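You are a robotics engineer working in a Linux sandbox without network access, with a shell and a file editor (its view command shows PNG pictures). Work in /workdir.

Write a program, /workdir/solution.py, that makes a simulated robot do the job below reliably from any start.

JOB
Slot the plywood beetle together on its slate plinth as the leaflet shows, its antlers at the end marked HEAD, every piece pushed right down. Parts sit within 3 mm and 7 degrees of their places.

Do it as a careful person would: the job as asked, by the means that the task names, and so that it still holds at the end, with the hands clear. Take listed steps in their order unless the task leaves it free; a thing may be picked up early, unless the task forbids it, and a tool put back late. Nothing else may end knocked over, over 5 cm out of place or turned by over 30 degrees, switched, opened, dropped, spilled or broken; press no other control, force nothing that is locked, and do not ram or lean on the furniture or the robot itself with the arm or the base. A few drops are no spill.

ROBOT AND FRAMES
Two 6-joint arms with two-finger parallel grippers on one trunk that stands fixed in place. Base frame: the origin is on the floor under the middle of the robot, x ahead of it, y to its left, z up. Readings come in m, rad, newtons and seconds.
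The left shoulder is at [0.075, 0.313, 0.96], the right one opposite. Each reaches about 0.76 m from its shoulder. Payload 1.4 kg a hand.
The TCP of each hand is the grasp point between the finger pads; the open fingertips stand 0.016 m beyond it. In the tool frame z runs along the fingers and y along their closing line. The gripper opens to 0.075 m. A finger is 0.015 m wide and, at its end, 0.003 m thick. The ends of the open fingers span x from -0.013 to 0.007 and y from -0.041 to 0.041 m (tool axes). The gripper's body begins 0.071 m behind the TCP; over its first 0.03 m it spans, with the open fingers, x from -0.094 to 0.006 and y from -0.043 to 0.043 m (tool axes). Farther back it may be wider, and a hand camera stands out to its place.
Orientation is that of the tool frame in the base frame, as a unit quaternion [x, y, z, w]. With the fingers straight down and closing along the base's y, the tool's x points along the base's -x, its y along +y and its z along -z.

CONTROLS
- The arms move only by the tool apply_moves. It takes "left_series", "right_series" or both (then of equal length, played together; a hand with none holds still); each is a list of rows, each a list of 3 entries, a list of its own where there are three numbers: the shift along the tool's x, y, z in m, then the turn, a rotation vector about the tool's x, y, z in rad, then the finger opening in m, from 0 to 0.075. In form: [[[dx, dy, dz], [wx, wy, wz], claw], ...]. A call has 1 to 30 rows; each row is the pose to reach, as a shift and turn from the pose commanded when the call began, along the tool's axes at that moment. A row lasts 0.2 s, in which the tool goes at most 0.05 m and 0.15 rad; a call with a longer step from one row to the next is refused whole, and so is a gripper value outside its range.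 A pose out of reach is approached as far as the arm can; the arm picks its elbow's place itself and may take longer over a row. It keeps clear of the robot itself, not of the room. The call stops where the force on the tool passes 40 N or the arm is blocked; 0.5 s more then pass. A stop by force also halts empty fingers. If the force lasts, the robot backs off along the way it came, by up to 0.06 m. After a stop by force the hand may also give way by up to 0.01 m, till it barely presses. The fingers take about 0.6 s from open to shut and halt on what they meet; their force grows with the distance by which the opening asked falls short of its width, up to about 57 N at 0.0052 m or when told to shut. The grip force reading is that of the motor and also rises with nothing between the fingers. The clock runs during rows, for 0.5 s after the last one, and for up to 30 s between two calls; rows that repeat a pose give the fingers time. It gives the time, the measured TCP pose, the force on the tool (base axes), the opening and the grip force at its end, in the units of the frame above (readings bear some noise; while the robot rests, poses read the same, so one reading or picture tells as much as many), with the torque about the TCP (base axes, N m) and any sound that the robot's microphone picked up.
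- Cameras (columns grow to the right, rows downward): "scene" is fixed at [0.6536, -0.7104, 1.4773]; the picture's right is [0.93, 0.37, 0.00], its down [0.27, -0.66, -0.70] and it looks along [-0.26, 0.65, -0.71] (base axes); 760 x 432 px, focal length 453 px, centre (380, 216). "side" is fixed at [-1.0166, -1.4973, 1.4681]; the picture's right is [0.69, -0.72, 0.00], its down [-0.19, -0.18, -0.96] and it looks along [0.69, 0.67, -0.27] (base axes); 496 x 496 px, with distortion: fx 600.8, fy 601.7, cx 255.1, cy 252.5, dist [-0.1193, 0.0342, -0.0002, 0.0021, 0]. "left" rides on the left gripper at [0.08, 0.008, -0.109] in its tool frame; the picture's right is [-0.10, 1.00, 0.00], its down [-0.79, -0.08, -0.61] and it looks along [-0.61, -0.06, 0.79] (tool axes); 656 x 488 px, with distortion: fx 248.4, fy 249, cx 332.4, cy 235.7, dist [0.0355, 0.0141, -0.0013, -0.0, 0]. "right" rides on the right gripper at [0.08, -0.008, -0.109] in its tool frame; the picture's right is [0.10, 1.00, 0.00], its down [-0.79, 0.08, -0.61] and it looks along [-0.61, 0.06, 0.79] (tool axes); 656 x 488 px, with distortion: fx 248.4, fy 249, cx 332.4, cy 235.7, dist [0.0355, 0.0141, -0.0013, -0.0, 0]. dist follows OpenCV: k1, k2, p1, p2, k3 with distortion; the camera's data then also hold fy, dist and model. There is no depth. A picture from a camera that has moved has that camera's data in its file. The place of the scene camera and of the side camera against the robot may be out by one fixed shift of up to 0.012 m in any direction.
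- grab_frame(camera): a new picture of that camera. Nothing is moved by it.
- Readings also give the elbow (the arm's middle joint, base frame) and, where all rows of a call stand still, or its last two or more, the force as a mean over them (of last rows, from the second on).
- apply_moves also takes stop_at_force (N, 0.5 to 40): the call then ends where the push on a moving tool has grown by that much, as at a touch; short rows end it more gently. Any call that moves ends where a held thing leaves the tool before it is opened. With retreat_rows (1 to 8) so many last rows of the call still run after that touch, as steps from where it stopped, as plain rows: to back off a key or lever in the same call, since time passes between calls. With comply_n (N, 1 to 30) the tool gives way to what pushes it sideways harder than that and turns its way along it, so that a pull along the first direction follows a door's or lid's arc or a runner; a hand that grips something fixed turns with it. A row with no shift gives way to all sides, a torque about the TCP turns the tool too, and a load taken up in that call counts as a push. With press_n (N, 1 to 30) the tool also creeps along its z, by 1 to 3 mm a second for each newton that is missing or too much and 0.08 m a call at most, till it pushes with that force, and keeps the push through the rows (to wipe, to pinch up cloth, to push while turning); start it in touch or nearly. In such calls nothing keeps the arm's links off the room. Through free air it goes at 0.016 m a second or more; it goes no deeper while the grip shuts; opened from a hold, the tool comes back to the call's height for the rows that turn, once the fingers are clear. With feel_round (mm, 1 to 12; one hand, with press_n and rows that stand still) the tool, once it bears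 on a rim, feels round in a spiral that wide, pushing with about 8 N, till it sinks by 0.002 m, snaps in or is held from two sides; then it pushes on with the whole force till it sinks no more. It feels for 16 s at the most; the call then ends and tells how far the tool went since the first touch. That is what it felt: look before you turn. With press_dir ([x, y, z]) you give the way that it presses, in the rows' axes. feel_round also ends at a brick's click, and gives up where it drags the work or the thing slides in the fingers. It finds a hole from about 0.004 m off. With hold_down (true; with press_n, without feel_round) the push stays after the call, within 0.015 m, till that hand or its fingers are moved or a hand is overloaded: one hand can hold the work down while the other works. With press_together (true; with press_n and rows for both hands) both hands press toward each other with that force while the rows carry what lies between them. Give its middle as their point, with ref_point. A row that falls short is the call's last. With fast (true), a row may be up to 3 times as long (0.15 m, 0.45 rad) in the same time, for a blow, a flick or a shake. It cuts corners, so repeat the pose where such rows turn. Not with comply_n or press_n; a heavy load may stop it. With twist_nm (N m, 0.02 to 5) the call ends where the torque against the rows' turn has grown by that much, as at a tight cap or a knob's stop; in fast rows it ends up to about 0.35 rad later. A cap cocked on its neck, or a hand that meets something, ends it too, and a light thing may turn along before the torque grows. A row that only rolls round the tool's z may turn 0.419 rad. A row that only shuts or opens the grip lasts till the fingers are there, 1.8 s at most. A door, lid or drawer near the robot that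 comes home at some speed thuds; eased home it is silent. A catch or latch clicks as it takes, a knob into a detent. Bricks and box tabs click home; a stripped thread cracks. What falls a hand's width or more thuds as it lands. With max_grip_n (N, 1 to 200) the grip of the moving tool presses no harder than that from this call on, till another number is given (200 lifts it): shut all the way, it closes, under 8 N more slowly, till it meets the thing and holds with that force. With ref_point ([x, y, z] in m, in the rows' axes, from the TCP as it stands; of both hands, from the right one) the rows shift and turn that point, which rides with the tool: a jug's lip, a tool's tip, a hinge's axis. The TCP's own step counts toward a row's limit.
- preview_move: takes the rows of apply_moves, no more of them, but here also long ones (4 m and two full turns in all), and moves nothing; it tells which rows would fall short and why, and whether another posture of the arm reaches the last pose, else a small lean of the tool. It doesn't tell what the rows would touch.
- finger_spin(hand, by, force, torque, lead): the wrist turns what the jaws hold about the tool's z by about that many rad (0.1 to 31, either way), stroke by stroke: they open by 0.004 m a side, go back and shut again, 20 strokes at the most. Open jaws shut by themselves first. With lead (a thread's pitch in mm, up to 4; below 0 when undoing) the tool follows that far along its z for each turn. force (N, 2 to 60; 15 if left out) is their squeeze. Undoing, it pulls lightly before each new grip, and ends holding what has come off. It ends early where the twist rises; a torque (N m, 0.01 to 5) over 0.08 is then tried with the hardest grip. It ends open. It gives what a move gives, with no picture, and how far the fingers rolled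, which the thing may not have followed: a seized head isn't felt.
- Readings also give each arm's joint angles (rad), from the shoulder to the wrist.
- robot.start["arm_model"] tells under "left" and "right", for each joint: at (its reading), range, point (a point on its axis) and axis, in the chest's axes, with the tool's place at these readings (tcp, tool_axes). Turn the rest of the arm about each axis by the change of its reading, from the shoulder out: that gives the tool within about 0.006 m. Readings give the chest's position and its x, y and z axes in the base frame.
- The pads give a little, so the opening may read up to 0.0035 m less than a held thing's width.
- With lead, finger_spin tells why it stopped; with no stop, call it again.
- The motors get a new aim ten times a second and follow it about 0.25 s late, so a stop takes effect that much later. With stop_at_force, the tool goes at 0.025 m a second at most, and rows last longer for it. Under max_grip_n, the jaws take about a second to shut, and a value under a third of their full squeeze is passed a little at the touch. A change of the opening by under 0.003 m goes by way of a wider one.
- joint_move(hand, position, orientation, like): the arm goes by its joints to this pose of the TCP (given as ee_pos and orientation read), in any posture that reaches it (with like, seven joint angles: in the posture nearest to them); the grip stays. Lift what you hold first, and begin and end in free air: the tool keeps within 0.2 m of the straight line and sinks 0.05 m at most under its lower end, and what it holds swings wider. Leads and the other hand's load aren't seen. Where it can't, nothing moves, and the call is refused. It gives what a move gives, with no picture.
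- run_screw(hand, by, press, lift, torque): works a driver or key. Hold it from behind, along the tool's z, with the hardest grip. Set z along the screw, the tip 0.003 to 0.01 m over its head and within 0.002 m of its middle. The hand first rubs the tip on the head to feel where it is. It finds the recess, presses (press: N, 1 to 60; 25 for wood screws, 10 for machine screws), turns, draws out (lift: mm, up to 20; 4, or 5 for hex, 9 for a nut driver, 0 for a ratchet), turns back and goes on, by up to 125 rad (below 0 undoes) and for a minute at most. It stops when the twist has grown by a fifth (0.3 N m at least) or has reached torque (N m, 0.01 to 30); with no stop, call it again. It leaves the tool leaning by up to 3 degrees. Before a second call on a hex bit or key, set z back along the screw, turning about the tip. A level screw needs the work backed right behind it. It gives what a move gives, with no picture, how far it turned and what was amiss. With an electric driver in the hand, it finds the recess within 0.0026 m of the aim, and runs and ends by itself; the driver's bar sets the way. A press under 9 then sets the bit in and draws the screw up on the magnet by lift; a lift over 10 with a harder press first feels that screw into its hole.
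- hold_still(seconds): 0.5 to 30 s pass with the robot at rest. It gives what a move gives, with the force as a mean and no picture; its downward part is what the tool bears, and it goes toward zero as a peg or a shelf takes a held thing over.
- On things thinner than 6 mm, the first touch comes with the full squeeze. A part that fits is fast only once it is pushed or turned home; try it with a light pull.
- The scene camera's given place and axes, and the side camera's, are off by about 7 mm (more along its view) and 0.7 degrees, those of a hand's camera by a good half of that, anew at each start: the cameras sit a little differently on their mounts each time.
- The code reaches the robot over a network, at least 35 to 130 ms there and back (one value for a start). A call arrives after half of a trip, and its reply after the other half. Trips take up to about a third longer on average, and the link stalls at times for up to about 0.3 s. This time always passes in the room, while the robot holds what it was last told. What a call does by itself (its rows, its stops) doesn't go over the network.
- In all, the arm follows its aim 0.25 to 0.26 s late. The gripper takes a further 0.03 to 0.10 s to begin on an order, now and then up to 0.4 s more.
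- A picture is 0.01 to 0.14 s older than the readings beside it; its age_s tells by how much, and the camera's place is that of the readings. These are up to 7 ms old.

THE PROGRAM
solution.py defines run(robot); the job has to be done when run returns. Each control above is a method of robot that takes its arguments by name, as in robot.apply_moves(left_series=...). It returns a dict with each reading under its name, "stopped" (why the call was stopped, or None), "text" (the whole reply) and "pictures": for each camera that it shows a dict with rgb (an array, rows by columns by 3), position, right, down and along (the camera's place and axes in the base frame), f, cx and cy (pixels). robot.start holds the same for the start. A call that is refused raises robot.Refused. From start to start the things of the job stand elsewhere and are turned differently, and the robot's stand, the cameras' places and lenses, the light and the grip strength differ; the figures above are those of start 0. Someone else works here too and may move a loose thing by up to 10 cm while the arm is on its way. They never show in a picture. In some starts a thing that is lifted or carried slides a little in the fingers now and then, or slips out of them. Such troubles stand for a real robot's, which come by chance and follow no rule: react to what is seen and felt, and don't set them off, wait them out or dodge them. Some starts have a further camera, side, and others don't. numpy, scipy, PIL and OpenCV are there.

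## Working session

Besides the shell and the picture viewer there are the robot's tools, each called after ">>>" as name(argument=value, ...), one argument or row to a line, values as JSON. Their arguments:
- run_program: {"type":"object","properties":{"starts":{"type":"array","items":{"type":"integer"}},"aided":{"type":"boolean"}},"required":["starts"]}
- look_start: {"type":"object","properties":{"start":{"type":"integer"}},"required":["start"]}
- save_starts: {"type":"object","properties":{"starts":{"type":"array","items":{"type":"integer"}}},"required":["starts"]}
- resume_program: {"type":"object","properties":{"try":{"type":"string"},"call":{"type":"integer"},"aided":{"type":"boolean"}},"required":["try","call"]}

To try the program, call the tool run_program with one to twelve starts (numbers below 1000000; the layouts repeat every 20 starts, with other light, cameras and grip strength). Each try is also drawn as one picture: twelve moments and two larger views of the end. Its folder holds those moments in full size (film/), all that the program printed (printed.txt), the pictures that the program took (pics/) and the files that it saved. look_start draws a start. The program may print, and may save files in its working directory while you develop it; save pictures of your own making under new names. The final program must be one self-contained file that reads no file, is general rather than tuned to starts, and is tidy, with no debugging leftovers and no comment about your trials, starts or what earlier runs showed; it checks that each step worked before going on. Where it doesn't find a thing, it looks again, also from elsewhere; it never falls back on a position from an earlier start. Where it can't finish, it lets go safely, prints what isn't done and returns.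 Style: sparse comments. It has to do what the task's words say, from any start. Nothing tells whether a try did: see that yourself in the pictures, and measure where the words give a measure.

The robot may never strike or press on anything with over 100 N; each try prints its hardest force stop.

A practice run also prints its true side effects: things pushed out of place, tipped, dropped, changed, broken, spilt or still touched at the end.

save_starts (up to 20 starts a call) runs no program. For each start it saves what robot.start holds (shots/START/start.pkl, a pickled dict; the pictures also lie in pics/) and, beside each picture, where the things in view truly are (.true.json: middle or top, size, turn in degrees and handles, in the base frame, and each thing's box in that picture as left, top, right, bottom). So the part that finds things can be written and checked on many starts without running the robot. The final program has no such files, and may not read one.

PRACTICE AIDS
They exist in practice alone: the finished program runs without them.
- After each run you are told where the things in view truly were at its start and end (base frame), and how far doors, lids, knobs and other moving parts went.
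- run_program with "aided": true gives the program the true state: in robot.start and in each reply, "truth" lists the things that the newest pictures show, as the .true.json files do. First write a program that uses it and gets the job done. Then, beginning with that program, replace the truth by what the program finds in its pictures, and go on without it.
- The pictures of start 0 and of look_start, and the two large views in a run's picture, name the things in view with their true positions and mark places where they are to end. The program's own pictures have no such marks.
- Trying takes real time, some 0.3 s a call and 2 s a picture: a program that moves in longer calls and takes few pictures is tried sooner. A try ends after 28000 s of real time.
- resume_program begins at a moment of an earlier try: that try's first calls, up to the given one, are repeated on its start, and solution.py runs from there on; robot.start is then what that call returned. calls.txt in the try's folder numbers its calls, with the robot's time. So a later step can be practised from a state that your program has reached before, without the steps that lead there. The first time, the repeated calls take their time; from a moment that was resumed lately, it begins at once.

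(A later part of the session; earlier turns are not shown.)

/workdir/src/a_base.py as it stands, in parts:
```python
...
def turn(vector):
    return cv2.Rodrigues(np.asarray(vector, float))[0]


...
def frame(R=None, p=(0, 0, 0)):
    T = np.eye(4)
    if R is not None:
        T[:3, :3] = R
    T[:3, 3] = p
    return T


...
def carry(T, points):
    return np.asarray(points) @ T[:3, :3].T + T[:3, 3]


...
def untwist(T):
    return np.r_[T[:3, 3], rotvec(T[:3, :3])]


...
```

```bash
cd /workdir; cat dev/shapes.py dev/eng.py dev/kin0.py dev/mot1.py dev/vw.py
```

```text
from ba import *
RIM=(95,62,40);SLATE=(128,125,130);HOLE=(15,15,18);TABLE=(165,170,160);MDF=(190,150,95);RAIL=(185,155,105)
COL=dict(spine=(225,195,140),leg=(62,44,32),wing=(200,55,30),large=(200,60,35),middle=(225,135,35),neck=(58,48,40),tail=(60,105,185),head=(85,140,60),antlers=(225,195,140),plate=(220,195,135))
def slot(x,mouth,floor,w,c):
    s=np.sign(floor-mouth)
    return [(x-w-c,mouth),(x-w,mouth+s*c),(x-w,floor),(x+w,floor),(x+w,mouth+s*c),(x+w+c,mouth)]
def mirror(h): return list(h)+[(-x,z) for x,z in h[::-1] if x!=0]
def dome(a,b,z0,k,n): return [(a*k,0)]+[(a*np.cos(t),z0+b*np.sin(t)) for t in np.linspace(0,np.pi/2,n+1)[:-1]]+[(0,z0+b)]
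INIT=dict(
 spine=[3.3,1.6,10,34,-108,-124,14,-126,36,44,46,52,55,62,64,62,54,44,126,38,126,22,100],
 leg=[3.3,1.6,41,51,55,67,1.5,12,54,57,20,44,40,24,30],
 wing=[3.3,1.6,12,48,46,22,36,38,17,46],
 large=[3.3,1.6,12,52,48,8,.94,27,32,50,45],
 middle=[3.3,1.6,12,40,39,8,.94],neck=[3.3,1.6,12,36,37,8,.94],tail=[3.3,1.6,12,26,30,8,.94],head=[3.3,1.6,12,24,30,8,.94],
 antlers=[3.3,1.6,12,17,21,16,33,28,37,46,30,62,16,69,25,52,18,49,25,42,21,35,12,37],
 plate=[35,36,4,1.5])
def outline(n,p,N=8):
    w,c=p[:2]
    if n=='spine':
        o=[(p[4],0)]+sum([slot(x,0,p[2],w,c) for x in(-70,-14,70)],[])+[(p[22],0),(p[20],p[21]),(p[18],p[19])]
        for i in range(8,-1,-1): o+=slot(28*i-112,p[9+i],p[3],w,c)[::-1]
        return o+[(p[7],p[8]),(p[5],p[6])]
    if n=='leg':
        _,_,fl,top,a,b,ch,k,kx,kz,sx,ux,uz,vx,vz=p
        return mirror([(vx,vz),(ux,uz),(a,k),(a,ch),(a+ch,0),(b-ch,0),(b,ch),(b,k),(kx,kz),(sx,top)]+slot(0,top,fl,w,c)[:2:-1])
    if n=='wing':
        return mirror(slot(0,0,p[2],w,c)[3:]+slot(28,0,p[2],w,c)+[(p[3],0),(p[4],p[5]),(p[6],p[7]),(p[8],p[9])])
    if n=='plate':
        a,h,t,b=p;return mirror([(a-b,0),(a,b),(a,h-t),(a-t,h)])
    base=slot(0,0,p[2],w,c)[3:]
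    if n=='antlers': return mirror(base+[(p[3],0)]+list(np.reshape(p[4:],(-1,2))))
    d=dome(*p[3:7],N)
    if n=='large':
        x,fl,hi,lo=p[7:]
        d=[q for q in d if q[0]>33]+[(x+w+c,lo),(x+w,lo-c),(x+w,fl),(x-w,fl),(x-w,hi-c),(x-w-c,hi)]+[q for q in d if q[0]<=21]
    return mirror(base+d)
def circle(x,z,r): return [(x+r*np.cos(t),z+r*np.sin(t)) for t in np.arange(10)*np.pi/5]
def part(n,p,N=8):
    return Solid().prism(outline(n,p,N),1,-3,3,COL[n],RIM).done()
def plinth():
    s=Solid().box((-130,130),(-85,85),(-12,0),SLATE,(95,92,97))
    for x in (-70,-14,70):
        for y in (-61,61): s.patch(rectangle((x-3.5,x+3.5),(y-6.6,y+6.6)),2,0,1,HOLE)
    return s.patch(rectangle((-7.5,63.5),(-74.5,-67.5)),2,0,1,HOLE).done()
table=Body('table',Solid().box((0,1200),(-1000,1000),(700,740),TABLE).done(),np.eye(4))
INIT.update(spine=[3.3,1.6,10,34,-108,-124,14,-126,36,44,46,52,55,62,64,62,55,44,126,34,126,22,104],
 leg=[3.3,1.6,40,50,55,67,1.6,12,54,57,22,46,40,24,30],wing=[3.3,1.6,12,48,47,22,36,38,16,46],large=[3.3,1.6,12,52,48,8,49/52,27,32,51.3,45.8],
 middle=[3.3,1.6,12,40,39,8,37/40],neck=[3.3,1.6,12,36,37,8,33/36],tail=[3.3,1.6,12,26,30,8,23/26],head=[3.3,1.6,12,24,30,8,21/24],
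 antlers=[3.3,1.6,12,16,20,16,33,28,37,46,29,62,17,69,26,52,18,49,25,42,21,34,12,36],plate=[35,38,4,1.6])
KIT={'right':[('leg',435,-225),('leg',505,-225),('leg',575,-225),('spine',650,-280),('plate',435,-360),('wing',505,-360),('wing',575,-360)],
'left':[('middle',435,250),('middle',490,250),('large',545,250),('large',600,250),('large',655,250),('head',460,370),('tail',525,370),('neck',590,370),('antlers',655,370)]}
SOL={n:part(n,INIT[n]) for n in INIT}
def kit(side,ox,oy,sol=SOL): return [Body(n,sol[n],frame(turn(-Z*np.pi/2),[x*MM+ox,y*MM+oy,.746])) for n,x,y in KIT[side]]
rng=np.random.default_rng(0)
def multistart(v,bodies,wanted,n=25,base=None):
    best=None;base=v.told if base is None else base
    cands=[v.pose,base]+[base@twist(np.r_[rng.normal(0,.004,3),rng.normal(0,2.5*DEG,3)]) for _ in range(n)]
    for c in cands:
        v.pose=c
        try: r=fitcam(v,bodies,wanted,sched=((20,2,(10,6,4)),(8,1,(3,2,1)),(4,1,(1,.7))),sd=(.01,.05))
        except Exception: continue
        if best is None or r[0]**.7*r[1]>best[0]: best=(r[0]**.7*r[1],v.pose,r)
    v.pose=best[1];return best[2]
import glob as _g
for _f in sorted(_g.glob('/workdir/src/[a-c]_*.py')): exec(compile(open(_f).read(),_f,'exec'))
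import pickle,json,time
from vw import pics,g,sheet,lab,grid
np.set_printoptions(precision=2,suppress=True,linewidth=200)
def solve(resid,x0,W,offset,q,sig,iters=6,eps=1e-5):
    """generic dev solver: resid(x)->offset along normals; EM with candidates"""
    x=x0.copy(); r0=resid(x)
    J=np.stack([(resid(x+eps*np.eye(len(x))[i])-r0)/eps for i in range(len(x))],1)
    dx=np.zeros(len(x))
    for s in sig:
        for _ in range(iters):
            d=offset-(r0+J@dx)[:,None]
            w=q*np.exp(-0.5*(d/s)**2); w=w/(w.sum(1,keepdims=True)+0.3)
            ws=w.sum(1)/max(s*.6,0.4)**2; m=(w*d).sum(1)/max(s*.6,0.4)**2
            dx+=np.linalg.solve(J.T@(J*ws[:,None])+W,J.T@m-W@(x+dx))
    return x+dx,w,d
def fitcam(v,bodies,wanted,sched=((24,2,(12,8,5)),(10,1,(5,3,2)),(5,1,(2,1,.7)),(3,1,(1,.6))),sd=(.02,.1),held=()):
    base=v.pose; x=np.zeros(6); W=np.diag([1/sd[0]**2]*3+[1/sd[1]**2]*3)
    for reach,sc,sig in sched:
        v.pose=base@twist(x)
        for b,rel in held: b.pose=v.pose@rel
        idx,loc,uv,n,jump,e,t=v.edge_points(bodies,wanted)
        Pw=np.zeros_like(loc)
        for i in set(idx): Pw[idx==i]=carry(bodies[i].pose,loc[idx==i])
        off,q=v.candidates(uv,n,jump,reach,sc)
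        x,w,d=solve(lambda x:((v.project(carry(inv(base@twist(x)),Pw))-uv)*n).sum(1),x,W,off,q,sig)
    v.pose=base@twist(x)
    return len(uv),w.sum(1).mean(),np.sqrt((w*d*d).sum()/w.sum())
def overlay(v,bodies,wanted=None,z=2,crop=None,p=.7):
    u,vv=np.meshgrid(np.arange(v.w*z)/z,np.arange(v.h*z)/z)
    U=np.stack([u,vv],-1)
    if crop: U=U[crop[1]*z:crop[3]*z,crop[0]*z:crop[2]*z]
    im=np.ascontiguousarray(g((255*v.sample(U)**(1/GAMMA)).clip(0,255)[:,:,::-1],p))
    idx,loc,uv,n,jump,e,t=v.edge_points(bodies,wanted or bodies,3)
    if crop: uv=uv-crop[:2]
    for a in uv: cv2.circle(im,tuple(np.round(a*z*16).astype(int)),10,(0,255,0),-1,cv2.LINE_AA,4)
    return im
def rectv(v,T,xr,yr,res,p=.7):
    xs=np.arange(xr[0],xr[1],res);ys=np.arange(yr[1],yr[0],-res)
    P=np.zeros((len(ys),len(xs),3));P[...,0]=xs[None];P[...,1]=ys[:,None]
    uv=v.project(carry(inv(v.pose)@T,P))
    return g(((255*v.sample(uv)**(1/GAMMA)).clip(0,255)*v.inside(uv)[...,None])[:,:,::-1],p)
import numpy as np
from scipy.spatial.transform import Rotation as Rot
def rod(a,t):
    K=np.array([[0,-a[2],a[1]],[a[2],0,-a[0]],[-a[1],a[0],0]])
    return np.eye(3)+np.sin(t)*K+(1-np.cos(t))*K@K
class Kin:
    J=[0,1,3,4,5,6]
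    def __init__(s,start,side):
        m=start['arm_model'][side]; c=np.array(start['chest position'])
        s.at=np.array(m['at'])[s.J]; s.rng=np.array(m['range'])[s.J]
        s.pt=np.array(m['point'])[s.J]+c; s.ax=np.array(m['axis'])[s.J]; s.ax/=np.linalg.norm(s.ax,axis=1)[:,None]
        s.p0=np.array(m['tcp'])+c; s.R0=Rot.from_matrix(np.array(m['tool_axes']).T).as_matrix()
    def fk(s,q,full=False):
        R=np.eye(3);t=np.zeros(3);P=[];A=[]
        for i in range(6):
            P.append(R@s.pt[i]+t);A.append(R@s.ax[i])
            Ri=rod(s.ax[i],q[i]-s.at[i]); t=t+R@(s.pt[i]-Ri@s.pt[i]); R=R@Ri
        p=R@s.p0+t; R=R@s.R0
        if full: return p,R,np.array(P),np.array(A)
        return p,R
    def ik(s,p,R,q=None,m=0.0):
        q=s.at.copy() if q is None else np.array(q,float)
        for it in range(60):
            a,b,P,A=s.fk(q,True)
            e=np.r_[p-a,0.2*Rot.from_matrix(R@b.T).as_rotvec()]
            if np.linalg.norm(e)<1e-5: break
            J=np.vstack([np.cross(A,a-P).T,0.2*A.T])
            dq=np.linalg.solve(J.T@J+1e-5*np.eye(6),J.T@e)
            dq*=min(1,0.4/np.abs(dq).max())
            q=np.clip(q+dq,s.rng[:,0]+m,s.rng[:,1]-m)
        return q,np.linalg.norm(e)
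import numpy as np, pickle, os, time
from scipy.spatial.transform import Rotation as Rot
from kin0 import Kin
np.set_printoptions(precision=4,suppress=True,linewidth=200)
DOWN=np.diag([-1.,1,-1])
def Rz(a): return Rot.from_rotvec([0,0,a]).as_matrix()
def Ry(a): return Rot.from_rotvec([0,a,0]).as_matrix()
def Rx(a): return Rot.from_rotvec([a,0,0]).as_matrix()
D=np.pi/180
LOG=[]
CAM={'left':np.array([0.08,0.008,-0.109]),'right':np.array([0.08,-0.008,-0.109])}
class Hand:
    def __init__(s,robot,side):
        s.r=robot;s.side=side;s.last=robot.start
        st=robot.start if 'arm_model' in robot.start else pickle.load(open('/workdir/shots/0/start.pkl','rb'))
        s.k=Kin(st,side); s.k.rng[2,0]=0.3
        s.p,s.R=s.pose();s.w=min(0.075,s.last[side+'_width']); s.q=np.array(s.last[side+'_joint angles'])[s.k.J]
    def pose(s):
        return np.array(s.last[s.side+'_ee_pos']),Rot.from_quat(s.last[s.side+'_orientation']).as_matrix()
    def can(s,p,R):
        for q0 in (s.q,[0,.8,.8,1.3,1.57,0]):
            q,e=s.k.ik(np.array(p,float),R,q0,0.02)
            if e<2e-4: return q
        return None
    def go(s,p,R=None,w=None,v=0.03,om=0.12,hold=0,joint=False,quiet=False,**kw):
        R=s.R if R is None else R; w=s.w if w is None else w
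        p=np.array(p,float)
        q=s.can(p,R)
        if q is None: print('UNREACHABLE',p); return None
        rv=Rot.from_matrix(s.R.T@R).as_rotvec()
        n=max(1,int(np.ceil(max(np.linalg.norm(p-s.p)/v,np.linalg.norm(rv)/om))))
        P=[(s.p+(p-s.p)*k/n,s.R@Rot.from_rotvec(rv*k/n).as_matrix()) for k in range(1,n+1)]
        if joint or any(s.can(*a) is None for a in P):
            q0=s.can(s.p,s.R); q0=s.q if q0 is None else q0
            while True:
                P=[s.k.fk(q0+(q-q0)*k/n) for k in range(1,n+1)]
                Z=[(s.p,s.R)]+P
                if all(np.linalg.norm(a[0]-b[0])<max(v,0.01) and Rot.from_matrix(a[1].T@b[1]).magnitude()<om*1.1 for a,b in zip(Z,Z[1:])): break
                n+=1
            P[-1]=(p,R)
        P+=[P[-1]]*hold
        while P:
            Q,P=P[:30],P[30:]
            rows=[[(s.R.T@(a-s.p)).tolist(),Rot.from_matrix(s.R.T@b).as_rotvec().tolist(),float(w)] for a,b in Q]
            s.last=s.r.apply_moves(**{s.side+'_series':rows},**kw)
            s.p,s.R=Q[-1];s.w=w;s.q=np.array(s.last[s.side+'_joint angles'])[s.k.J]
            LOG.append(('move',s.side,s.p,s.R,{k:v for k,v in s.last.items() if k!='pictures'}))
            extra=[l for l in s.last['text'].split('\n') if not l.startswith(('left_','right_','clock','chest','left joints','right joints'))]
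            if extra: print('   >>',extra)
            if s.last['stopped'] or 'out of reach' in s.last['text']:
                print('STOP',s.last['stopped']); s.p,s.R=s.pose();break
        a,b=s.pose()
        if not quiet: print(s.side,'t',s.last['clock'],'cmd',p.round(4),'err',((a-p)*1000).round(1),(Rot.from_matrix(b@R.T).as_rotvec()/D).round(2),'F',s.last[s.side+'_ft_force'],'w',s.last[s.side+'_width'],s.last[s.side+'_grip_force'])
        return s.last
    def pic(s,name=None,tag=''):
        r=s.r.grab_frame(camera=name or s.side)
        LOG.append(('pic',name or s.side,tag,{k:v for k,v in s.last.items() if k!='pictures'},r))
        return r
def save(name='log.pkl'):
    pickle.dump(LOG,open(name,'wb'))
import pickle,cv2,numpy as np
def pics(run):
    L=pickle.load(open(f'/workdir/runs/{run}/log.pkl','rb'))
    return [dict(l[4]['pictures'][l[1]],side=l[1],tag=l[2],rd=l[3],truth=l[4].get('truth')) for l in L if l[0]=='pic']
def g(a,p=0.75): return (255*(a/255.)**p).astype(np.uint8)
def sheet(ims,cols,name='a'):
    h=max(i.shape[0] for i in ims);w=max(i.shape[1] for i in ims)
    ims=[cv2.copyMakeBorder(i,0,h-i.shape[0],0,w-i.shape[1],0) for i in ims]
    while len(ims)%cols: ims.append(np.zeros_like(ims[0]))
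    cv2.imwrite(f'/workdir/pics/{name}.png',np.vstack([np.hstack(ims[k:k+cols]) for k in range(0,len(ims),cols)]))
def lab(im,t):
    im=np.ascontiguousarray(im); cv2.putText(im,str(t),(3,16),0,0.55,(0,255,255),2); return im
from scipy.spatial.transform import Rotation as Rot
def K(c): return np.array([[c['f'],0,c['cx']],[0,c.get('fy',c['f']),c['cy']],[0,0,1.]])
def campose(c): return np.array(c['position']),Rot.from_matrix(np.array([c['right'],c['down'],c['along']]).T).as_matrix()
def proj(c,X,pose=None):
    p,R=pose or campose(c)
    Y=(np.asarray(X,float)-p)@R
    x,y=Y[...,0]/Y[...,2],Y[...,1]/Y[...,2]
    k1,k2,p1,p2,k3=c.get('dist',[0]*5); r=x*x+y*y; s=1+r*(k1+r*(k2+r*k3))
    return np.stack([c['f']*(x*s+2*p1*x*y+p2*(r+2*x*x))+c['cx'],c.get('fy',c['f'])*(y*s+p1*(r+2*y*y)+2*p2*x*y)+c['cy']],-1)
def rect(c,o,ex,ey,xr,yr,res,pose=None,p=0.75):
    xs=np.arange(xr[0],xr[1],res);ys=np.arange(yr[1],yr[0],-res)
    X=np.array(o)+xs[None,:,None]*np.array(ex)+ys[:,None,None]*np.array(ey)
    U=proj(c,X,pose).astype(np.float32)
    return g(cv2.remap(c['rgb'],U[...,0],U[...,1],cv2.INTER_CUBIC)[:,:,::-1],p)
def grid(im,xr,yr,res,step=0.01,col=(255,255,0)):
    im=np.ascontiguousarray(im);o=im.copy()
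    for k in range(int(np.ceil(xr[0]/step)),int(xr[1]/step)+1):
        u=int(round((k*step-xr[0])/res));cv2.line(o,(u,0),(u,im.shape[0]),col,1)
        cv2.putText(im,str(int(round(k*step*1000))),(u+1,im.shape[0]-3),0,0.35,(0,255,255),1)
    for k in range(int(np.ceil(yr[0]/step)),int(yr[1]/step)+1):
        v=int(round((yr[1]-k*step)/res));cv2.line(o,(0,v),(im.shape[1],v),col,1)
        cv2.putText(im,str(int(round(k*step*1000))),(1,v-2),0,0.35,(0,255,255),1)
    return cv2.addWeighted(im,0.75,o,0.25,0)
```

View /workdir/start0/pics/000_scene.png

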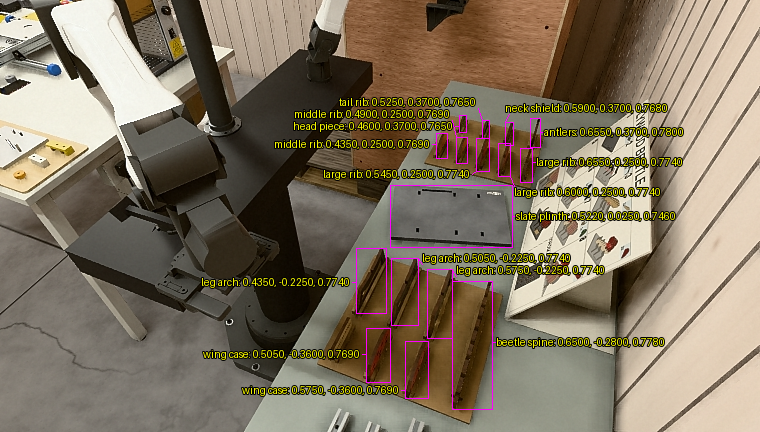

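```bash
cd /workdir; python3 -c "
import pickle,numpy as np
s=pickle.load(open('shots/0/start.pkl','rb'))
print(s.keys())
print(s['text'][:1500])
print(s['arm_model'])
"; ls shots/0 shots/0/pics; cat shots/0/pics/*scene*.true.json | head -c 1500; ls runs/006_start11 runs/006_start11/*|head -50
```

```text
dict_keys(['stopped', 'text', 'clock', 'left_ee_pos', 'left_orientation', 'left_ft_force', 'left_wrist_torque', 'left_width', 'left_grip_force', 'left_joint angles', 'left_elbow', 'right_ee_pos', 'right_orientation', 'right_ft_force', 'right_wrist_torque', 'right_width', 'right_grip_force', 'right_joint angles', 'right_elbow', 'chest position', 'chest axes', 'pictures', 'arm_model'])
clock: 0.0
left_ee_pos: [0.3046, 0.5463, 0.9589]
left_orientation: [-0.002, 1.0, 0.01, 0.0]
left_ft_force: [-0.2, -0.5, -0.2]
left_wrist_torque: [0.0, -0.02, -0.03]
left_width: 0.0749
left_grip_force: 0.1
left_joint angles: [-0.7, 0.405, 0.0, 1.419, 1.304, 1.587, -0.696]
left_elbow: [0.155, 0.3801, 1.2031]
right_ee_pos: [0.2778, -0.4466, 0.9549]
right_orientation: [0.002, 1.0, -0.006, -0.003]
right_ft_force: [0.6, 0.3, 0.6]
right_wrist_torque: [-0.01, -0.01, 0.02]
right_width: 0.0749
right_grip_force: 0.0
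right_joint angles: [-0.503, 0.108, 0.0, 1.81, 1.22, 1.585, -0.501]
right_elbow: [0.1029, -0.323, 1.2222]
chest position: [0.0001, -0.0001, 0.9601]
chest axes: [[1.0, 0.0, 0.0], [0.0, 1.0, 0.0], [0.0, 0.0, 1.0]]
{'left': {'at': [-0.7004, 0.40492, 0.0, 1.41983, 1.30289, 1.5865, -0.69621], 'range': [[-2.58309, 3.01942], [-1.53589, 2.05949], [0.0, 0.0], [0.03491, 3.05433], [-1.53589, 1.53589], [0.03491, 3.10669], [-2.05949, 2.05949]], 'point': [[0.06, 0.3, -0.0409], [0.0753, 0.3129, 0.0], [0.0753, 0.3129, 0.0], [0.1548, 0.3799, 0.2427], [0.3477, 0.5424, 0.2392], [0.3787, 0.5686, 0.1658], [0.3485, 0.5439, 0.1299]], 'axis': [[0.0, 0.0, -1.0], [-0.6445, 0.7646, 0.0], [0.0, 0.0, 0.0], [-0.6445, 0.7646, 0.0], [-0.6445, 0.7646, 0.0], [0.7646, 0.6444, 0.014], [-0.0006, -0.021, 0.9998]], 'slides': [False, False, False, False, False, False, False], 'tcp': [0.3046, 0.5464, -0.0011], 'tool_axes': [[-1.0, -0.0042, -0.0007], [-0.0042, 0.9998, 0.021], [0.0006, 0.021, -0.9998]]}, 'right': {'at': [-0.503, 0.10891, 0.0, 1.81078, 1.21964, 1.58424, -0.50021], 'range': [[-2.58309, 3.01942], [-1.53589, 2.05949], [0.0, 0.0], [0.03491, 3.05433], [-1.53589, 1.53589], [0.03491, 3.10669], [-2.05949, 2.05949]], 'point': [[0.06, -0.3, -0.0409], [0.0775, -0.3096, 0.0], [0.0775, -0.3096, 0.0], [0.1027, -0.3235, 0.2624], [0.3224, -0.4444, 0.2351], [0.3571, -0.4635, 0.1611], [0.3224, -0.4449, 0.1258]], 'axis': [[0.0, 0.0, 1.0], [0.4821, 0.8761, 0.0], [0.0, 0.0, 0.0], [0.4821, 0.8761, 0.0], [0.4821, 0.8761, 0.0], [-0.8761, 0.4821, -0.0023], [-0.0045, -0.0129, -0.9999]], 'slides': [False, False, False, False, False, False, False], 'tcp': [0.2778, -0.4465, -0.005], 'tool_axes': [[-1.0, 0.0029, 0.0044], [0.0028, 0.9999, -0.0129], [-0.0045, -0.0129, -0.9999]]}}
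shots/0:
pics
start.pkl

shots/0/pics:
000_left.json
000_left.png
000_left.true.json
000_right.json
000_right.png
000_right.true.json
000_scene.json
000_scene.png
000_scene.true.json
000_side.json
000_side.png
000_side.true.json
{"time_s": 0.0, "things": [{"name": "slate plinth", "centre": [0.522, 0.025, 0.746], "size": [0.26, 0.17, 0.012], "yaw": -163.0, "tilt": 0, "foot_top_z": [0.74, 0.752], "box": [390, 185, 512, 247]}, {"name": "leg arch", "centre": [0.435, -0.225, 0.774], "size": [0.134, 0.006, 0.057], "yaw": -90.0, "tilt": 0, "foot_top_z": [0.746, 0.803], "box": [356, 248, 386, 313]}, {"name": "leg arch", "centre": [0.505, -0.225, 0.774], "size": [0.134, 0.006, 0.057], "yaw": -90.0, "tilt": 0, "foot_top_z": [0.746, 0.803], "box": [391, 258, 418, 325]}, {"name": "leg arch", "centre": [0.575, -0.225, 0.774], "size": [0.134, 0.006, 0.057], "yaw": -90.0, "tilt": 0, "foot_top_z": [0.746, 0.803], "box": [427, 269, 452, 338]}, {"name": "beetle spine", "centre": [0.65, -0.28, 0.778], "size": [0.252, 0.006, 0.064], "yaw": -90.0, "tilt": 0, "foot_top_z": [0.746, 0.81], "box": [452, 281, 492, 409]}, {"name": "antlers", "centre": [0.655, 0.37, 0.78], "size": [0.074, 0.006, 0.069], "yaw": -90.0, "tilt": 0, "foot_top_z": [0.746, 0.815], "box": [530, 118, 540, 147]}, {"name": "head piece", "centre": [0.46, 0.37, 0.765], "size": [0.048, 0.006, 0.038], "yaw": -90.0, "tilt": 0, "foot_top_z": [0.746, 0.784], "box": [459, 115, 466, 132]}, {"name": "neck shield", "centre": [0.59, 0.37, 0.768], "size": [0.072, 0.006, 0.045], "yaw": -90.0, "tilt": 0, "foot_top_z": [0.746, 0.791], "box": [505, 122, 513, 145]}, {"name": "middle rib", "centre": [0.435, 0.25, 0.769], "size": [0.08, 0.006, 0.047], "yaw": -90.0, "tilt": 0runs/006_start11/calls.txt
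runs/006_start11/film.png
runs/006_start11/log.pkl
runs/006_start11/printed.txt
runs/006_start11/solution.py

runs/006_start11:
calls.txt
film
film.png
log.pkl
pics
printed.txt
solution.py

runs/006_start11/film:
00_0s.png
01_6s.png
02_6s.png
03_11s.png
04_11s.png
05_20s.png
06_20s.png
07_27s.png
08_27s.png
09_34s.png
10_34s.png
11_37s.png

runs/006_start11/pics:
000_left.json
000_left.png
000_right.json
000_right.png
000_scene.json
000_scene.png
000_side.json
000_side.png
005_right.json
005_right.png
008_right.json
008_right.png
010_right.json
010_right.png
012_right.json
012_right.png
016_left.json
016_left.png
018_left.json
018_left.png
```

```bash
cd /workdir; cat > src/d_chain.py <<'EOF'
def spin(axis, angle):
    T = np.zeros(np.shape(angle) + (4, 4))
    i, j = (axis + 1) % 3, (axis + 2) % 3
    T[..., axis, axis] = T[..., 3, 3] = 1
    T[..., i, i] = T[..., j, j] = np.cos(angle)
    T[..., j, i] = np.sin(angle)
    T[..., i, j] = -np.sin(angle)
    return T


class Chain:
    """Closed-form kinematics of one arm: azimuth, three pitches, wrist yaw and roll."""

    AXES = (2, 1, 1, 1, 2, 0)

    def __init__(self, start, side):
        model = start["arm_model"][side]
        self.real = [i for i, axis in enumerate(model["axis"]) if np.any(axis)]
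        chest = frame(np.array(start["chest axes"]).T, start["chest position"])
        point = carry(chest, model["point"])[self.real]
        axis = (np.array(model["axis"]) @ chest[:3, :3].T)[self.real]
        tool = chest @ frame(Rotation.from_matrix(np.array(model["tool_axes"]).T).as_matrix(), model["tcp"])
        wrist = point[5] + axis[5] * ((point[4] - point[5]) @ axis[5])
        self.upper, self.fore, self.link = np.linalg.norm(np.diff([*point[1:4], wrist], axis=0), axis=1)
        self.root = np.r_[point[0, :2], point[1, 2]]
        self.out = np.linalg.norm(point[1] - self.root)
        self.wrist = carry(inv(tool), wrist)
        self.tool = frame(np.array([-Z, Y, X]).T) @ frame(p=-self.wrist)
        self.steps = [self.root, self.out * X, self.upper * X, self.fore * X, self.link * X, 0 * X]
        self.sign = np.ones(6)
        home = self.solve(tool)[0]
        own = [T[:3, k] for T, k in zip(self.frames(home), self.AXES)]
        self.sign = np.sign((own * axis).sum(1))
        self.zero = home - self.sign * np.array(model["at"])[self.real]
        self.limits = np.sort(self.zero[:, None] + self.sign[:, None] * np.array(model["range"])[self.real], 1)
        self.limits[2, 0] = max(self.limits[2, 0], 0.03)

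    def frames(self, q):
        T, out = np.eye(4), []
        for k, (step, axis) in enumerate(zip(self.steps, self.AXES)):
            T = T @ frame(p=step) @ spin(axis, q[..., k])
            out.append(T)
        return out

    def pose(self, q):
        return self.frames(q)[-1] @ self.tool

    def solve(self, T):
        """Joint angles for tool poses, and how far inside the arm's stretch they lie."""
        wrist = T[..., :3, :3] @ self.wrist + T[..., :3, 3] - self.root
        azimuth = np.arctan2(wrist[..., 1], wrist[..., 0])
        R = (spin(2, -azimuth) @ T)[..., :3, :3]
        pitch = np.arctan2(-R[..., 2, 2], R[..., 0, 2])
        yaw = np.arcsin(R[..., 1, 2].clip(-1, 1))
        roll = np.arctan2(R[..., 1, 0], R[..., 1, 1])
        r = np.hypot(wrist[..., 0], wrist[..., 1]) - self.out - self.link * np.cos(pitch)
        h = wrist[..., 2] + self.link * np.sin(pitch)
        a, b, d = self.upper, self.fore, np.hypot(r, h)
        elbow = np.arccos(((d * d - a * a - b * b) / (2 * a * b)).clip(-1, 1))
        shoulder = np.arctan2(-h, r) - np.arctan2(b * np.sin(elbow), a + b * np.cos(elbow))
        return np.stack([azimuth, shoulder, elbow, pitch - shoulder - elbow, yaw, roll], -1), a + b - d

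    def slack(self, q):
        return np.minimum(q - self.limits[:, 0], self.limits[:, 1] - q).min(-1)

    def jacobian(self, q):
        frames = self.frames(q)
        tip = (frames[-1] @ self.tool)[:3, 3]
        return np.array([np.r_[np.cross(T[:3, k], tip - T[:3, 3]), T[:3, k]] for T, k in zip(frames, self.AXES)]).T
EOF
cat > dev/c1.py <<'EOF'
import glob
for _f in sorted(glob.glob('/workdir/src/[a-d]_*.py')): exec(open(_f).read())
import pickle
np.set_printoptions(precision=4,suppress=True,linewidth=200)
for st in (0,4,11):
  s=pickle.load(open(f'/workdir/shots/{st}/start.pkl','rb'))
  for side in ('left','right'):
    c=Chain(s,side)
    print(side,c.upper,c.fore,c.link,c.root,c.out,c.wrist,c.sign,c.zero)
    if st==0: print(c.limits.T)
    q=np.array([.3,-.5,1,.6,.4,.7]); print(c.solve(c.pose(q))[0]-q)
s=pickle.load(open(f'/workdir/shots/11/start.pkl','rb'))
L=pickle.load(open('/workdir/runs/005_start11/log.pkl','rb'))
E=[]
for l in L:
    if l[0]=='move':
        c=Chain(s,l[1]); r=l[4]; q=c.zero+c.sign*np.array(r[l[1]+'_joint angles'])[c.real]
        T=frame(Rotation.from_quat(r[l[1]+'_orientation']).as_matrix(),r[l[1]+'_ee_pos'])
        E.append(untwist(inv(c.pose(q))@T)*1000)
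print(np.mean(E,0),np.std(E,0))
EOF
python3 dev/c1.py
```

```text
left 0.2640313238992676 0.252247715549616 0.07395905138990698 [0.0601 0.2999 0.9601] 0.020012496096189523 [-0.044   0.0001 -0.1664] [-1.  1.  1.  1.  1. -1.] [-0.     -1.5708 -0.2402  0.2401 -1.5708  0.0001]
[[-3.0195 -3.1067  0.03   -1.2958 -1.5359 -2.0594]
 [ 2.583   0.4887  2.8142  1.776   1.5359  2.0595]]
[-0.  0. -0.  0.  0. -0.]
right 0.2639735024581066 0.2522502527253442 0.07409102484168079 [ 0.0601 -0.3001  0.9601] 0.019960210419732553 [-0.044   0.     -0.1662] [ 1.  1.  1.  1. -1.  1.] [ 0.     -1.5705 -0.2407  0.2404  1.5708  0.0001]
[[-2.583  -3.1064  0.03   -1.2955 -1.5359 -2.0594]
 [ 3.0195  0.489   2.8136  1.7763  1.5359  2.0596]]
[-0.  0. -0.  0.  0. -0.]
left 0.2639923673139056 0.25221905161981717 0.07400251879398004 [0.06   0.3002 0.9601] 0.01997223072167955 [-0.0441 -0.     -0.1663] [-1.  1.  1.  1.  1. -1.] [ 0.     -1.5704 -0.2407  0.2404 -1.5709  0.0001]
[ 0.  0. -0.  0. -0.  0.]
right 0.2640100187492891 0.2522533052310712 0.07397807013647556 [ 0.06   -0.2998  0.9601] 0.020006249023742564 [-0.044  -0.     -0.1663] [ 1.  1.  1.  1. -1.  1.] [ 0.0001 -1.571  -0.2397  0.24    1.5708  0.0001]
[-0.  0. -0.  0.  0. -0.]
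left 0.26397526399267024 0.25221976528416645 0.07402375716448019 [0.0601 0.3    0.9599] 0.020017242567346778 [-0.044  -0.     -0.1663] [-1.  1.  1.  1.  1. -1.] [ 0.     -1.5707 -0.2404  0.2402 -1.5708 -0.0001]
[ 0.  0. -0. -0.  0. -0.]
right 0.26402925974217334 0.2522615705968707 0.07391350731124395 [ 0.0601 -0.3     0.9599] 0.01999849994374577 [-0.0439 -0.0001 -0.1663] [ 1.  1.  1.  1. -1.  1.] [-0.0001 -1.5711 -0.2395  0.2398  1.5708 -0.0001]
[-0.  0. -0.  0.  0. -0.]
[ 0.0185 -0.0614 -0.1883 -0.3092  0.2886 -0.192 ] [0.2939 0.3119 0.2859 1.0899 1.1389 0.8663]
```

```bash
cd /workdir; cat > dev/mot2.py <<'EOF'
import glob as _g, pickle
for _f in sorted(_g.glob('/workdir/src/[a-d]_*.py')): exec(compile(open(_f).read(),_f,'exec'))
np.set_printoptions(precision=4,suppress=True,linewidth=200)
DOWN=np.diag([-1.,1,-1]); LOG=[]
class Rig:
    def __init__(s,robot):
        s.r=robot;s.last=robot.start;s.ch={k:Chain(robot.start,k) for k in('left','right')}
        s.c={k:s.ch[k].solve(s.T(k))[0] for k in s.ch}; s.w={k:.075 for k in s.ch}
    def T(s,k): return frame(Rotation.from_quat(s.last[k+'_orientation']).as_matrix(),s.last[k+'_ee_pos'])
    def q(s,k): c=s.ch[k];return c.zero+c.sign*np.array(s.last[k+'_joint angles'])[c.real]
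    def rows(s,Q,tag='',**kw):
        a={}
        for k,qs in Q.items():
            T0=inv(s.ch[k].pose(s.c[k])); a[k+'_series']=[[v[:3].tolist(),v[3:].tolist(),float(s.w[k])] for v in (untwist(T0@s.ch[k].pose(np.array(q))) for q in qs)]
            s.c[k]=np.array(qs[-1])
        s.last=s.r.apply_moves(**a,**kw); s.log(tag)
        extra=[l for l in s.last['text'].split('\n') if not l.startswith(('left_','right_','clock','chest','left joints','right joints'))]
        if extra: print(tag,'>>',extra)
    def log(s,tag):
        LOG.append(dict(kind='move',tag=tag,t=s.last['clock'],**{k:dict(c=s.c[k].copy(),q=s.q(k),T=s.T(k),F=s.last[k+'_ft_force'],M=s.last[k+'_wrist_torque'],w=s.last[k+'_width'],g=s.last[k+'_grip_force']) for k in s.ch}))
    def to(s,G,n=None,hold=0,tag='',v=.035,**kw):
        if n is None:
            n=1
            while True:
                ok=True
                for k,g in G.items():
                    P=s.ch[k].pose(s.c[k]+np.linspace(0,1,n+1)[:,None]*(g-s.c[k]))
                    d=np.array([untwist(inv(a)@b) for a,b in zip(P,P[1:])])
                    ok&=np.linalg.norm(d[:,:3],axis=1).max()<v and np.linalg.norm(d[:,3:],axis=1).max()<.13
                if ok: break
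                n+=1
        t=np.r_[np.arange(1,n+1)/n,np.ones(hold)][:,None]
        Q={k:s.c[k]+t*(g-s.c[k]) for k,g in G.items()}
        for i in range(0,len(t),30): s.rows({k:q[i:i+30] for k,q in Q.items()},tag,**kw)
    def ik(s,k,p,R):
        q,m=s.ch[k].solve(frame(R,p))
        if m<0.002 or s.ch[k].slack(q)<.03: return None
        return q
    def pic(s,k,tag=''):
        r=s.r.grab_frame(camera=k); LOG.append(dict(kind='pic',side=k,tag=tag,pic=r['pictures'][k],truth=r.get('truth'),**{j:dict(c=s.c[j].copy(),q=s.q(j),T=s.T(j),w=s.last[j+'_width']) for j in s.ch}))
def save(): pickle.dump(LOG,open('log.pkl','wb'))
EOF
cat > solution.py <<'EOF'
import sys; sys.path.insert(0,'/workdir/dev')
from mot2 import *
def run(robot):
    g=Rig(robot); rng=np.random.default_rng(1)
    g.log('start')
    for x,z in ((.45,.86),(.54,.86)):
        q0={'left':g.ik('left',[x,.2,z],turn(-Z*1.2)@DOWN),'right':g.ik('right',[x,-.2,z],turn(Z*1.2)@DOWN)}
        g.to(q0,tag='go')
        g.last=robot.hold_still(seconds=1); g.log('hold')
        sg=np.array([1,1,-1,1,1,1.])
        for a in list(np.arange(1,11)*.004)+list(.04-np.arange(1,19)*.004)+list(-.032+np.arange(1,9)*.008):
            g.to({k:q+a*sg for k,q in q0.items()},n=1,tag='ramp')
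        for n in (1,1,2,2,4,4,8,8):
            sg=-sg
            g.to({k:q+.035*sg for k,q in q0.items()},n=n,tag='step%d'%n) if n>1 else g.to({k:q+.028*sg for k,q in q0.items()},tag='step1')
            g.last=robot.hold_still(seconds=.5); g.log('hold')
        for i in range(12):
            g.to({k:q+rng.uniform(-.04,.04,6) for k,q in q0.items()},hold=1,tag='rand')
    save()
EOF
```

```text
(no output)
```

>>> run_program(
  starts=[20,31],
  aided=true,
)

```text
start 20: the program crashed; ended at 65 s after 66 calls; force stops 0; side effects: none; picture: runs/008_start20/film.png
truly, at the start (base frame, m): slate plinth middle [0.522, 0.025, 0.746], turned -163.0 degrees; leg arch middle [0.435, -0.225, 0.774], turned -90.0 degrees; leg arch middle [0.505, -0.225, 0.774], turned -90.0 degrees; leg arch middle [0.575, -0.225, 0.774], turned -90.0 degrees; beetle spine middle [0.65, -0.28, 0.778], turned -90.0 degrees; antlers middle [0.655, 0.37, 0.78], turned -90.0 degrees; head piece middle [0.46, 0.37, 0.765], turned -90.0 degrees; neck shield middle [0.59, 0.37, 0.768], turned -90.0 degrees; middle rib middle [0.435, 0.25, 0.769], turned -90.0 degrees; large rib middle [0.545, 0.25, 0.774], turned -90.0 degrees; large rib middle [0.6, 0.25, 0.774], turned -90.0 degrees; large rib middle [0.655, 0.25, 0.774], turned -90.0 degrees; middle rib middle [0.49, 0.25, 0.769], turned -90.0 degrees; tail rib middle [0.525, 0.37, 0.765], turned -90.0 degrees; wing case middle [0.505, -0.36, 0.769], turned -90.0 degrees; wing case middle [0.575, -0.36, 0.769], turned -90.0 degrees
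truly, at the end (base frame, m): slate plinth middle [0.522, 0.025, 0.746], turned -163.0 degrees; leg arch middle [0.435, -0.225, 0.774], turned -90.0 degrees; leg arch middle [0.505, -0.225, 0.774], turned -90.0 degrees; leg arch middle [0.575, -0.225, 0.774], turned -90.0 degrees; beetle spine middle [0.65, -0.28, 0.778], turned -90.0 degrees; antlers middle [0.655, 0.37, 0.78], turned -90.0 degrees; head piece middle [0.46, 0.37, 0.765], turned -90.0 degrees; neck shield middle [0.59, 0.37, 0.768], turned -90.0 degrees; middle rib middle [0.435, 0.25, 0.769], turned -90.0 degrees; large rib middle [0.545, 0.25, 0.774], turned -90.0 degrees; large rib middle [0.6, 0.25, 0.774], turned -90.0 degrees; large rib middle [0.655, 0.25, 0.774], turned -90.0 degrees; middle rib middle [0.49, 0.25, 0.769], turned -90.0 degrees; tail rib middle [0.525, 0.37, 0.765], turned -90.0 degrees; wing case middle [0.505, -0.36, 0.769], turned -90.0 degrees; wing case middle [0.575, -0.36, 0.769], turned -90.0 degrees
Traceback (most recent call last):
  File "solution.py", line 8, in run
    g.to(q0,tag='go')
    ~~~~^^^^^^^^^^^^^
  File "/workdir/dev/mot2.py", line 27, in to
    P=s.ch[k].pose(s.c[k]+np.linspace(0,1,n+1)[:,None]*(g-s.c[k]))
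                                                        ~^~~~~~~
TypeError: unsupported operand type(s) for -: 'NoneType' and 'float'

start 31: the program crashed; ended at 62 s after 66 calls; force stops 0; side effects: none; picture: runs/008_start31/film.png
truly, at the start (base frame, m): slate plinth middle [0.419, 0.044, 0.746], turned 26.0 degrees; leg arch middle [0.335, -0.225, 0.774], turned -90.0 degrees; leg arch middle [0.405, -0.225, 0.774], turned -90.0 degrees; leg arch middle [0.475, -0.225, 0.774], turned -90.0 degrees; beetle spine middle [0.55, -0.28, 0.778], turned -90.0 degrees; antlers middle [0.555, 0.37, 0.78], turned -90.0 degrees; head piece middle [0.36, 0.37, 0.765], turned -90.0 degrees; neck shield middle [0.49, 0.37, 0.768], turned -90.0 degrees; middle rib middle [0.335, 0.25, 0.769], turned -90.0 degrees; large rib middle [0.445, 0.25, 0.774], turned -90.0 degrees; large rib middle [0.5, 0.25, 0.774], turned -90.0 degrees; large rib middle [0.555, 0.25, 0.774], turned -90.0 degrees; middle rib middle [0.39, 0.25, 0.769], turned -90.0 degrees; tail rib middle [0.425, 0.37, 0.765], turned -90.0 degrees; wing case middle [0.405, -0.36, 0.769], turned -90.0 degrees; wing case middle [0.475, -0.36, 0.769], turned -90.0 degrees
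truly, at the end (base frame, m): slate plinth middle [0.419, 0.044, 0.746], turned 26.0 degrees; leg arch middle [0.335, -0.225, 0.774], turned -90.0 degrees; leg arch middle [0.405, -0.225, 0.774], turned -90.0 degrees; leg arch middle [0.475, -0.225, 0.774], turned -90.0 degrees; beetle spine middle [0.55, -0.28, 0.778], turned -90.0 degrees; antlers middle [0.555, 0.37, 0.78], turned -90.0 degrees; head piece middle [0.36, 0.37, 0.765], turned -90.0 degrees; neck shield middle [0.49, 0.37, 0.768], turned -90.0 degrees; middle rib middle [0.335, 0.25, 0.769], turned -90.0 degrees; large rib middle [0.445, 0.25, 0.774], turned -90.0 degrees; large rib middle [0.5, 0.25, 0.774], turned -90.0 degrees; large rib middle [0.555, 0.25, 0.774], turned -90.0 degrees; middle rib middle [0.39, 0.25, 0.769], turned -90.0 degrees; tail rib middle [0.425, 0.37, 0.765], turned -90.0 degrees; wing case middle [0.405, -0.36, 0.769], turned -90.0 degrees; wing case middle [0.475, -0.36, 0.769], turned -90.0 degrees
Traceback (most recent call last):
  File "solution.py", line 8, in run
    g.to(q0,tag='go')
    ~~~~^^^^^^^^^^^^^
  File "/workdir/dev/mot2.py", line 27, in to
    P=s.ch[k].pose(s.c[k]+np.linspace(0,1,n+1)[:,None]*(g-s.c[k]))
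                                                        ~^~~~~~~
TypeError: unsupported operand type(s) for -: 'NoneType' and 'float'
```

```bash
cd /workdir; cat > solution.py <<'EOF'
import sys; sys.path.insert(0,'/workdir/dev')
from mot2 import *
def run(robot):
    try: go(robot)
    finally: save()
def go(robot):
    g=Rig(robot); rng=np.random.default_rng(1)
    g.log('start')
    for x,z in ((.40,.87),(.515,.86)):
        q0={'left':g.ik('left',[x,.2,z],turn(-Z*1.2)@DOWN),'right':g.ik('right',[x,-.2,z],turn(Z*1.2)@DOWN)}
        g.to(q0,tag='go')
        g.last=robot.hold_still(seconds=1); g.log('hold')
        sg=np.array([1,1,-1,1,1,1.])
        for a in list(np.arange(1,11)*.004)+list(.04-np.arange(1,19)*.004)+list(-.032+np.arange(1,9)*.008):
            g.to({k:q+a*sg for k,q in q0.items()},n=1,tag='ramp')
        for n in (1,1,2,2,4,4,8,8):
            sg=-sg
            g.to({k:q+.035*sg for k,q in q0.items()},n=n,tag='step%d'%n) if n>1 else g.to({k:q+.028*sg for k,q in q0.items()},tag='step1')
            g.last=robot.hold_still(seconds=.5); g.log('hold')
        for i in range(12):
            g.to({k:q+rng.uniform(-.04,.04,6) for k,q in q0.items()},hold=1,tag='rand')
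    park={k:g.ik(k,[.3,.45*s,.95],DOWN) for k,s in(('left',1),('right',-1))}
    g.to(park,tag='park')
    for k,s in(('left',1),('right',-1)):
        n=0;p0=g.T(k)[:3,3]
        while n<34:
            p=np.array([rng.uniform(.33,.55),s*rng.uniform(-.06,.36),rng.uniform(.875,.92)])
            R=turn(Z*(-s*rng.uniform(-.6,2.2)))@turn(Y*rng.uniform(-.6,.6))@turn(X*rng.uniform(-.15,.15))@DOWN
            q=g.ik(k,p,R)
            if q is None or np.linalg.norm(p-p0)>(.15 if n else .3): continue
            P=g.ch[k].pose(g.c[k]+np.linspace(0,1,20)[:,None]*(q-g.c[k]))
            if P[:,2,3].min()<.868 or P[:,0,3].max()>.56: continue
            g.to({k:q},hold=1,tag='survey'); g.pic(k,'survey'); n+=1;p0=p
        g.to({k:g.ik(k,[.35,.3*s,.95],DOWN)},tag='park');g.to({k:park[k]},tag='park')
EOF
```

```text
(no output)
```

>>> run_program(
  starts=[20,31],
  aided=true,
)

```text
start 20: the program ran to its end; ended at 323 s after 273 calls; force stops 0; side effects: none; picture: runs/009_start20/film.png
truly, at the start (base frame, m): slate plinth middle [0.522, 0.025, 0.746], turned -163.0 degrees; leg arch middle [0.435, -0.225, 0.774], turned -90.0 degrees; leg arch middle [0.505, -0.225, 0.774], turned -90.0 degrees; leg arch middle [0.575, -0.225, 0.774], turned -90.0 degrees; beetle spine middle [0.65, -0.28, 0.778], turned -90.0 degrees; antlers middle [0.655, 0.37, 0.78], turned -90.0 degrees; head piece middle [0.46, 0.37, 0.765], turned -90.0 degrees; neck shield middle [0.59, 0.37, 0.768], turned -90.0 degrees; middle rib middle [0.435, 0.25, 0.769], turned -90.0 degrees; large rib middle [0.545, 0.25, 0.774], turned -90.0 degrees; large rib middle [0.6, 0.25, 0.774], turned -90.0 degrees; large rib middle [0.655, 0.25, 0.774], turned -90.0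 degrees; middle rib middle [0.49, 0.25, 0.769], turned -90.0 degrees; tail rib middle [0.525, 0.37, 0.765], turned -90.0 degrees; wing case middle [0.505, -0.36, 0.769], turned -90.0 degrees; wing case middle [0.575, -0.36, 0.769], turned -90.0 degrees
truly, at the end (base frame, m): slate plinth middle [0.522, 0.025, 0.746], turned -163.0 degrees; leg arch middle [0.435, -0.225, 0.774], turned -90.0 degrees; leg arch middle [0.505, -0.225, 0.774], turned -90.0 degrees; leg arch middle [0.575, -0.225, 0.774], turned -90.0 degrees; beetle spine middle [0.65, -0.28, 0.778], turned -90.0 degrees; antlers middle [0.655, 0.37, 0.78], turned -90.0 degrees; head piece middle [0.46, 0.37, 0.765], turned -90.0 degrees; neck shield middle [0.59, 0.37, 0.768], turned -90.0 degrees; middle rib middle [0.435, 0.25, 0.769], turned -90.0 degrees; large rib middle [0.545, 0.25, 0.774], turned -90.0 degrees; large rib middle [0.6, 0.25, 0.774], turned -90.0 degrees; large rib middle [0.655, 0.25, 0.774], turned -90.0 degrees; middle rib middle [0.49, 0.25, 0.769], turned -90.0 degrees; tail rib middle [0.525, 0.37, 0.765], turned -90.0 degrees; wing case middle [0.505, -0.36, 0.769], turned -90.0 degrees; wing case middle [0.575, -0.36, 0.769], turned -90.0 degrees

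start 31: the program ran to its end; ended at 318 s after 273 calls; force stops 0; side effects: none; picture: runs/009_start31/film.png
truly, at the start (base frame, m): slate plinth middle [0.419, 0.044, 0.746], turned 26.0 degrees; leg arch middle [0.335, -0.225, 0.774], turned -90.0 degrees; leg arch middle [0.405, -0.225, 0.774], turned -90.0 degrees; leg arch middle [0.475, -0.225, 0.774], turned -90.0 degrees; beetle spine middle [0.55, -0.28, 0.778], turned -90.0 degrees; antlers middle [0.555, 0.37, 0.78], turned -90.0 degrees; head piece middle [0.36, 0.37, 0.765], turned -90.0 degrees; neck shield middle [0.49, 0.37, 0.768], turned -90.0 degrees; middle rib middle [0.335, 0.25, 0.769], turned -90.0 degrees; large rib middle [0.445, 0.25, 0.774], turned -90.0 degrees; large rib middle [0.5, 0.25, 0.774], turned -90.0 degrees; large rib middle [0.555, 0.25, 0.774], turned -90.0 degrees; middle rib middle [0.39, 0.25, 0.769], turned -90.0 degrees; tail rib middle [0.425, 0.37, 0.765], turned -90.0 degrees; wing case middle [0.405, -0.36, 0.769], turned -90.0 degrees; wing case middle [0.475, -0.36, 0.769], turned -90.0 degrees
truly, at the end (base frame, m): slate plinth middle [0.419, 0.044, 0.746], turned 26.0 degrees; leg arch middle [0.335, -0.225, 0.774], turned -90.0 degrees; leg arch middle [0.405, -0.225, 0.774], turned -90.0 degrees; leg arch middle [0.475, -0.225, 0.774], turned -90.0 degrees; beetle spine middle [0.55, -0.28, 0.778], turned -90.0 degrees; antlers middle [0.555, 0.37, 0.78], turned -90.0 degrees; head piece middle [0.36, 0.37, 0.765], turned -90.0 degrees; neck shield middle [0.49, 0.37, 0.768], turned -90.0 degrees; middle rib middle [0.335, 0.25, 0.769], turned -90.0 degrees; large rib middle [0.445, 0.25, 0.774], turned -90.0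 degrees; large rib middle [0.5, 0.25, 0.774], turned -90.0 degrees; large rib middle [0.555, 0.25, 0.774], turned -90.0 degrees; middle rib middle [0.39, 0.25, 0.769], turned -90.0 degrees; tail rib middle [0.425, 0.37, 0.765], turned -90.0 degrees; wing case middle [0.405, -0.36, 0.769], turned -90.0 degrees; wing case middle [0.475, -0.36, 0.769], turned -90.0 degrees
```

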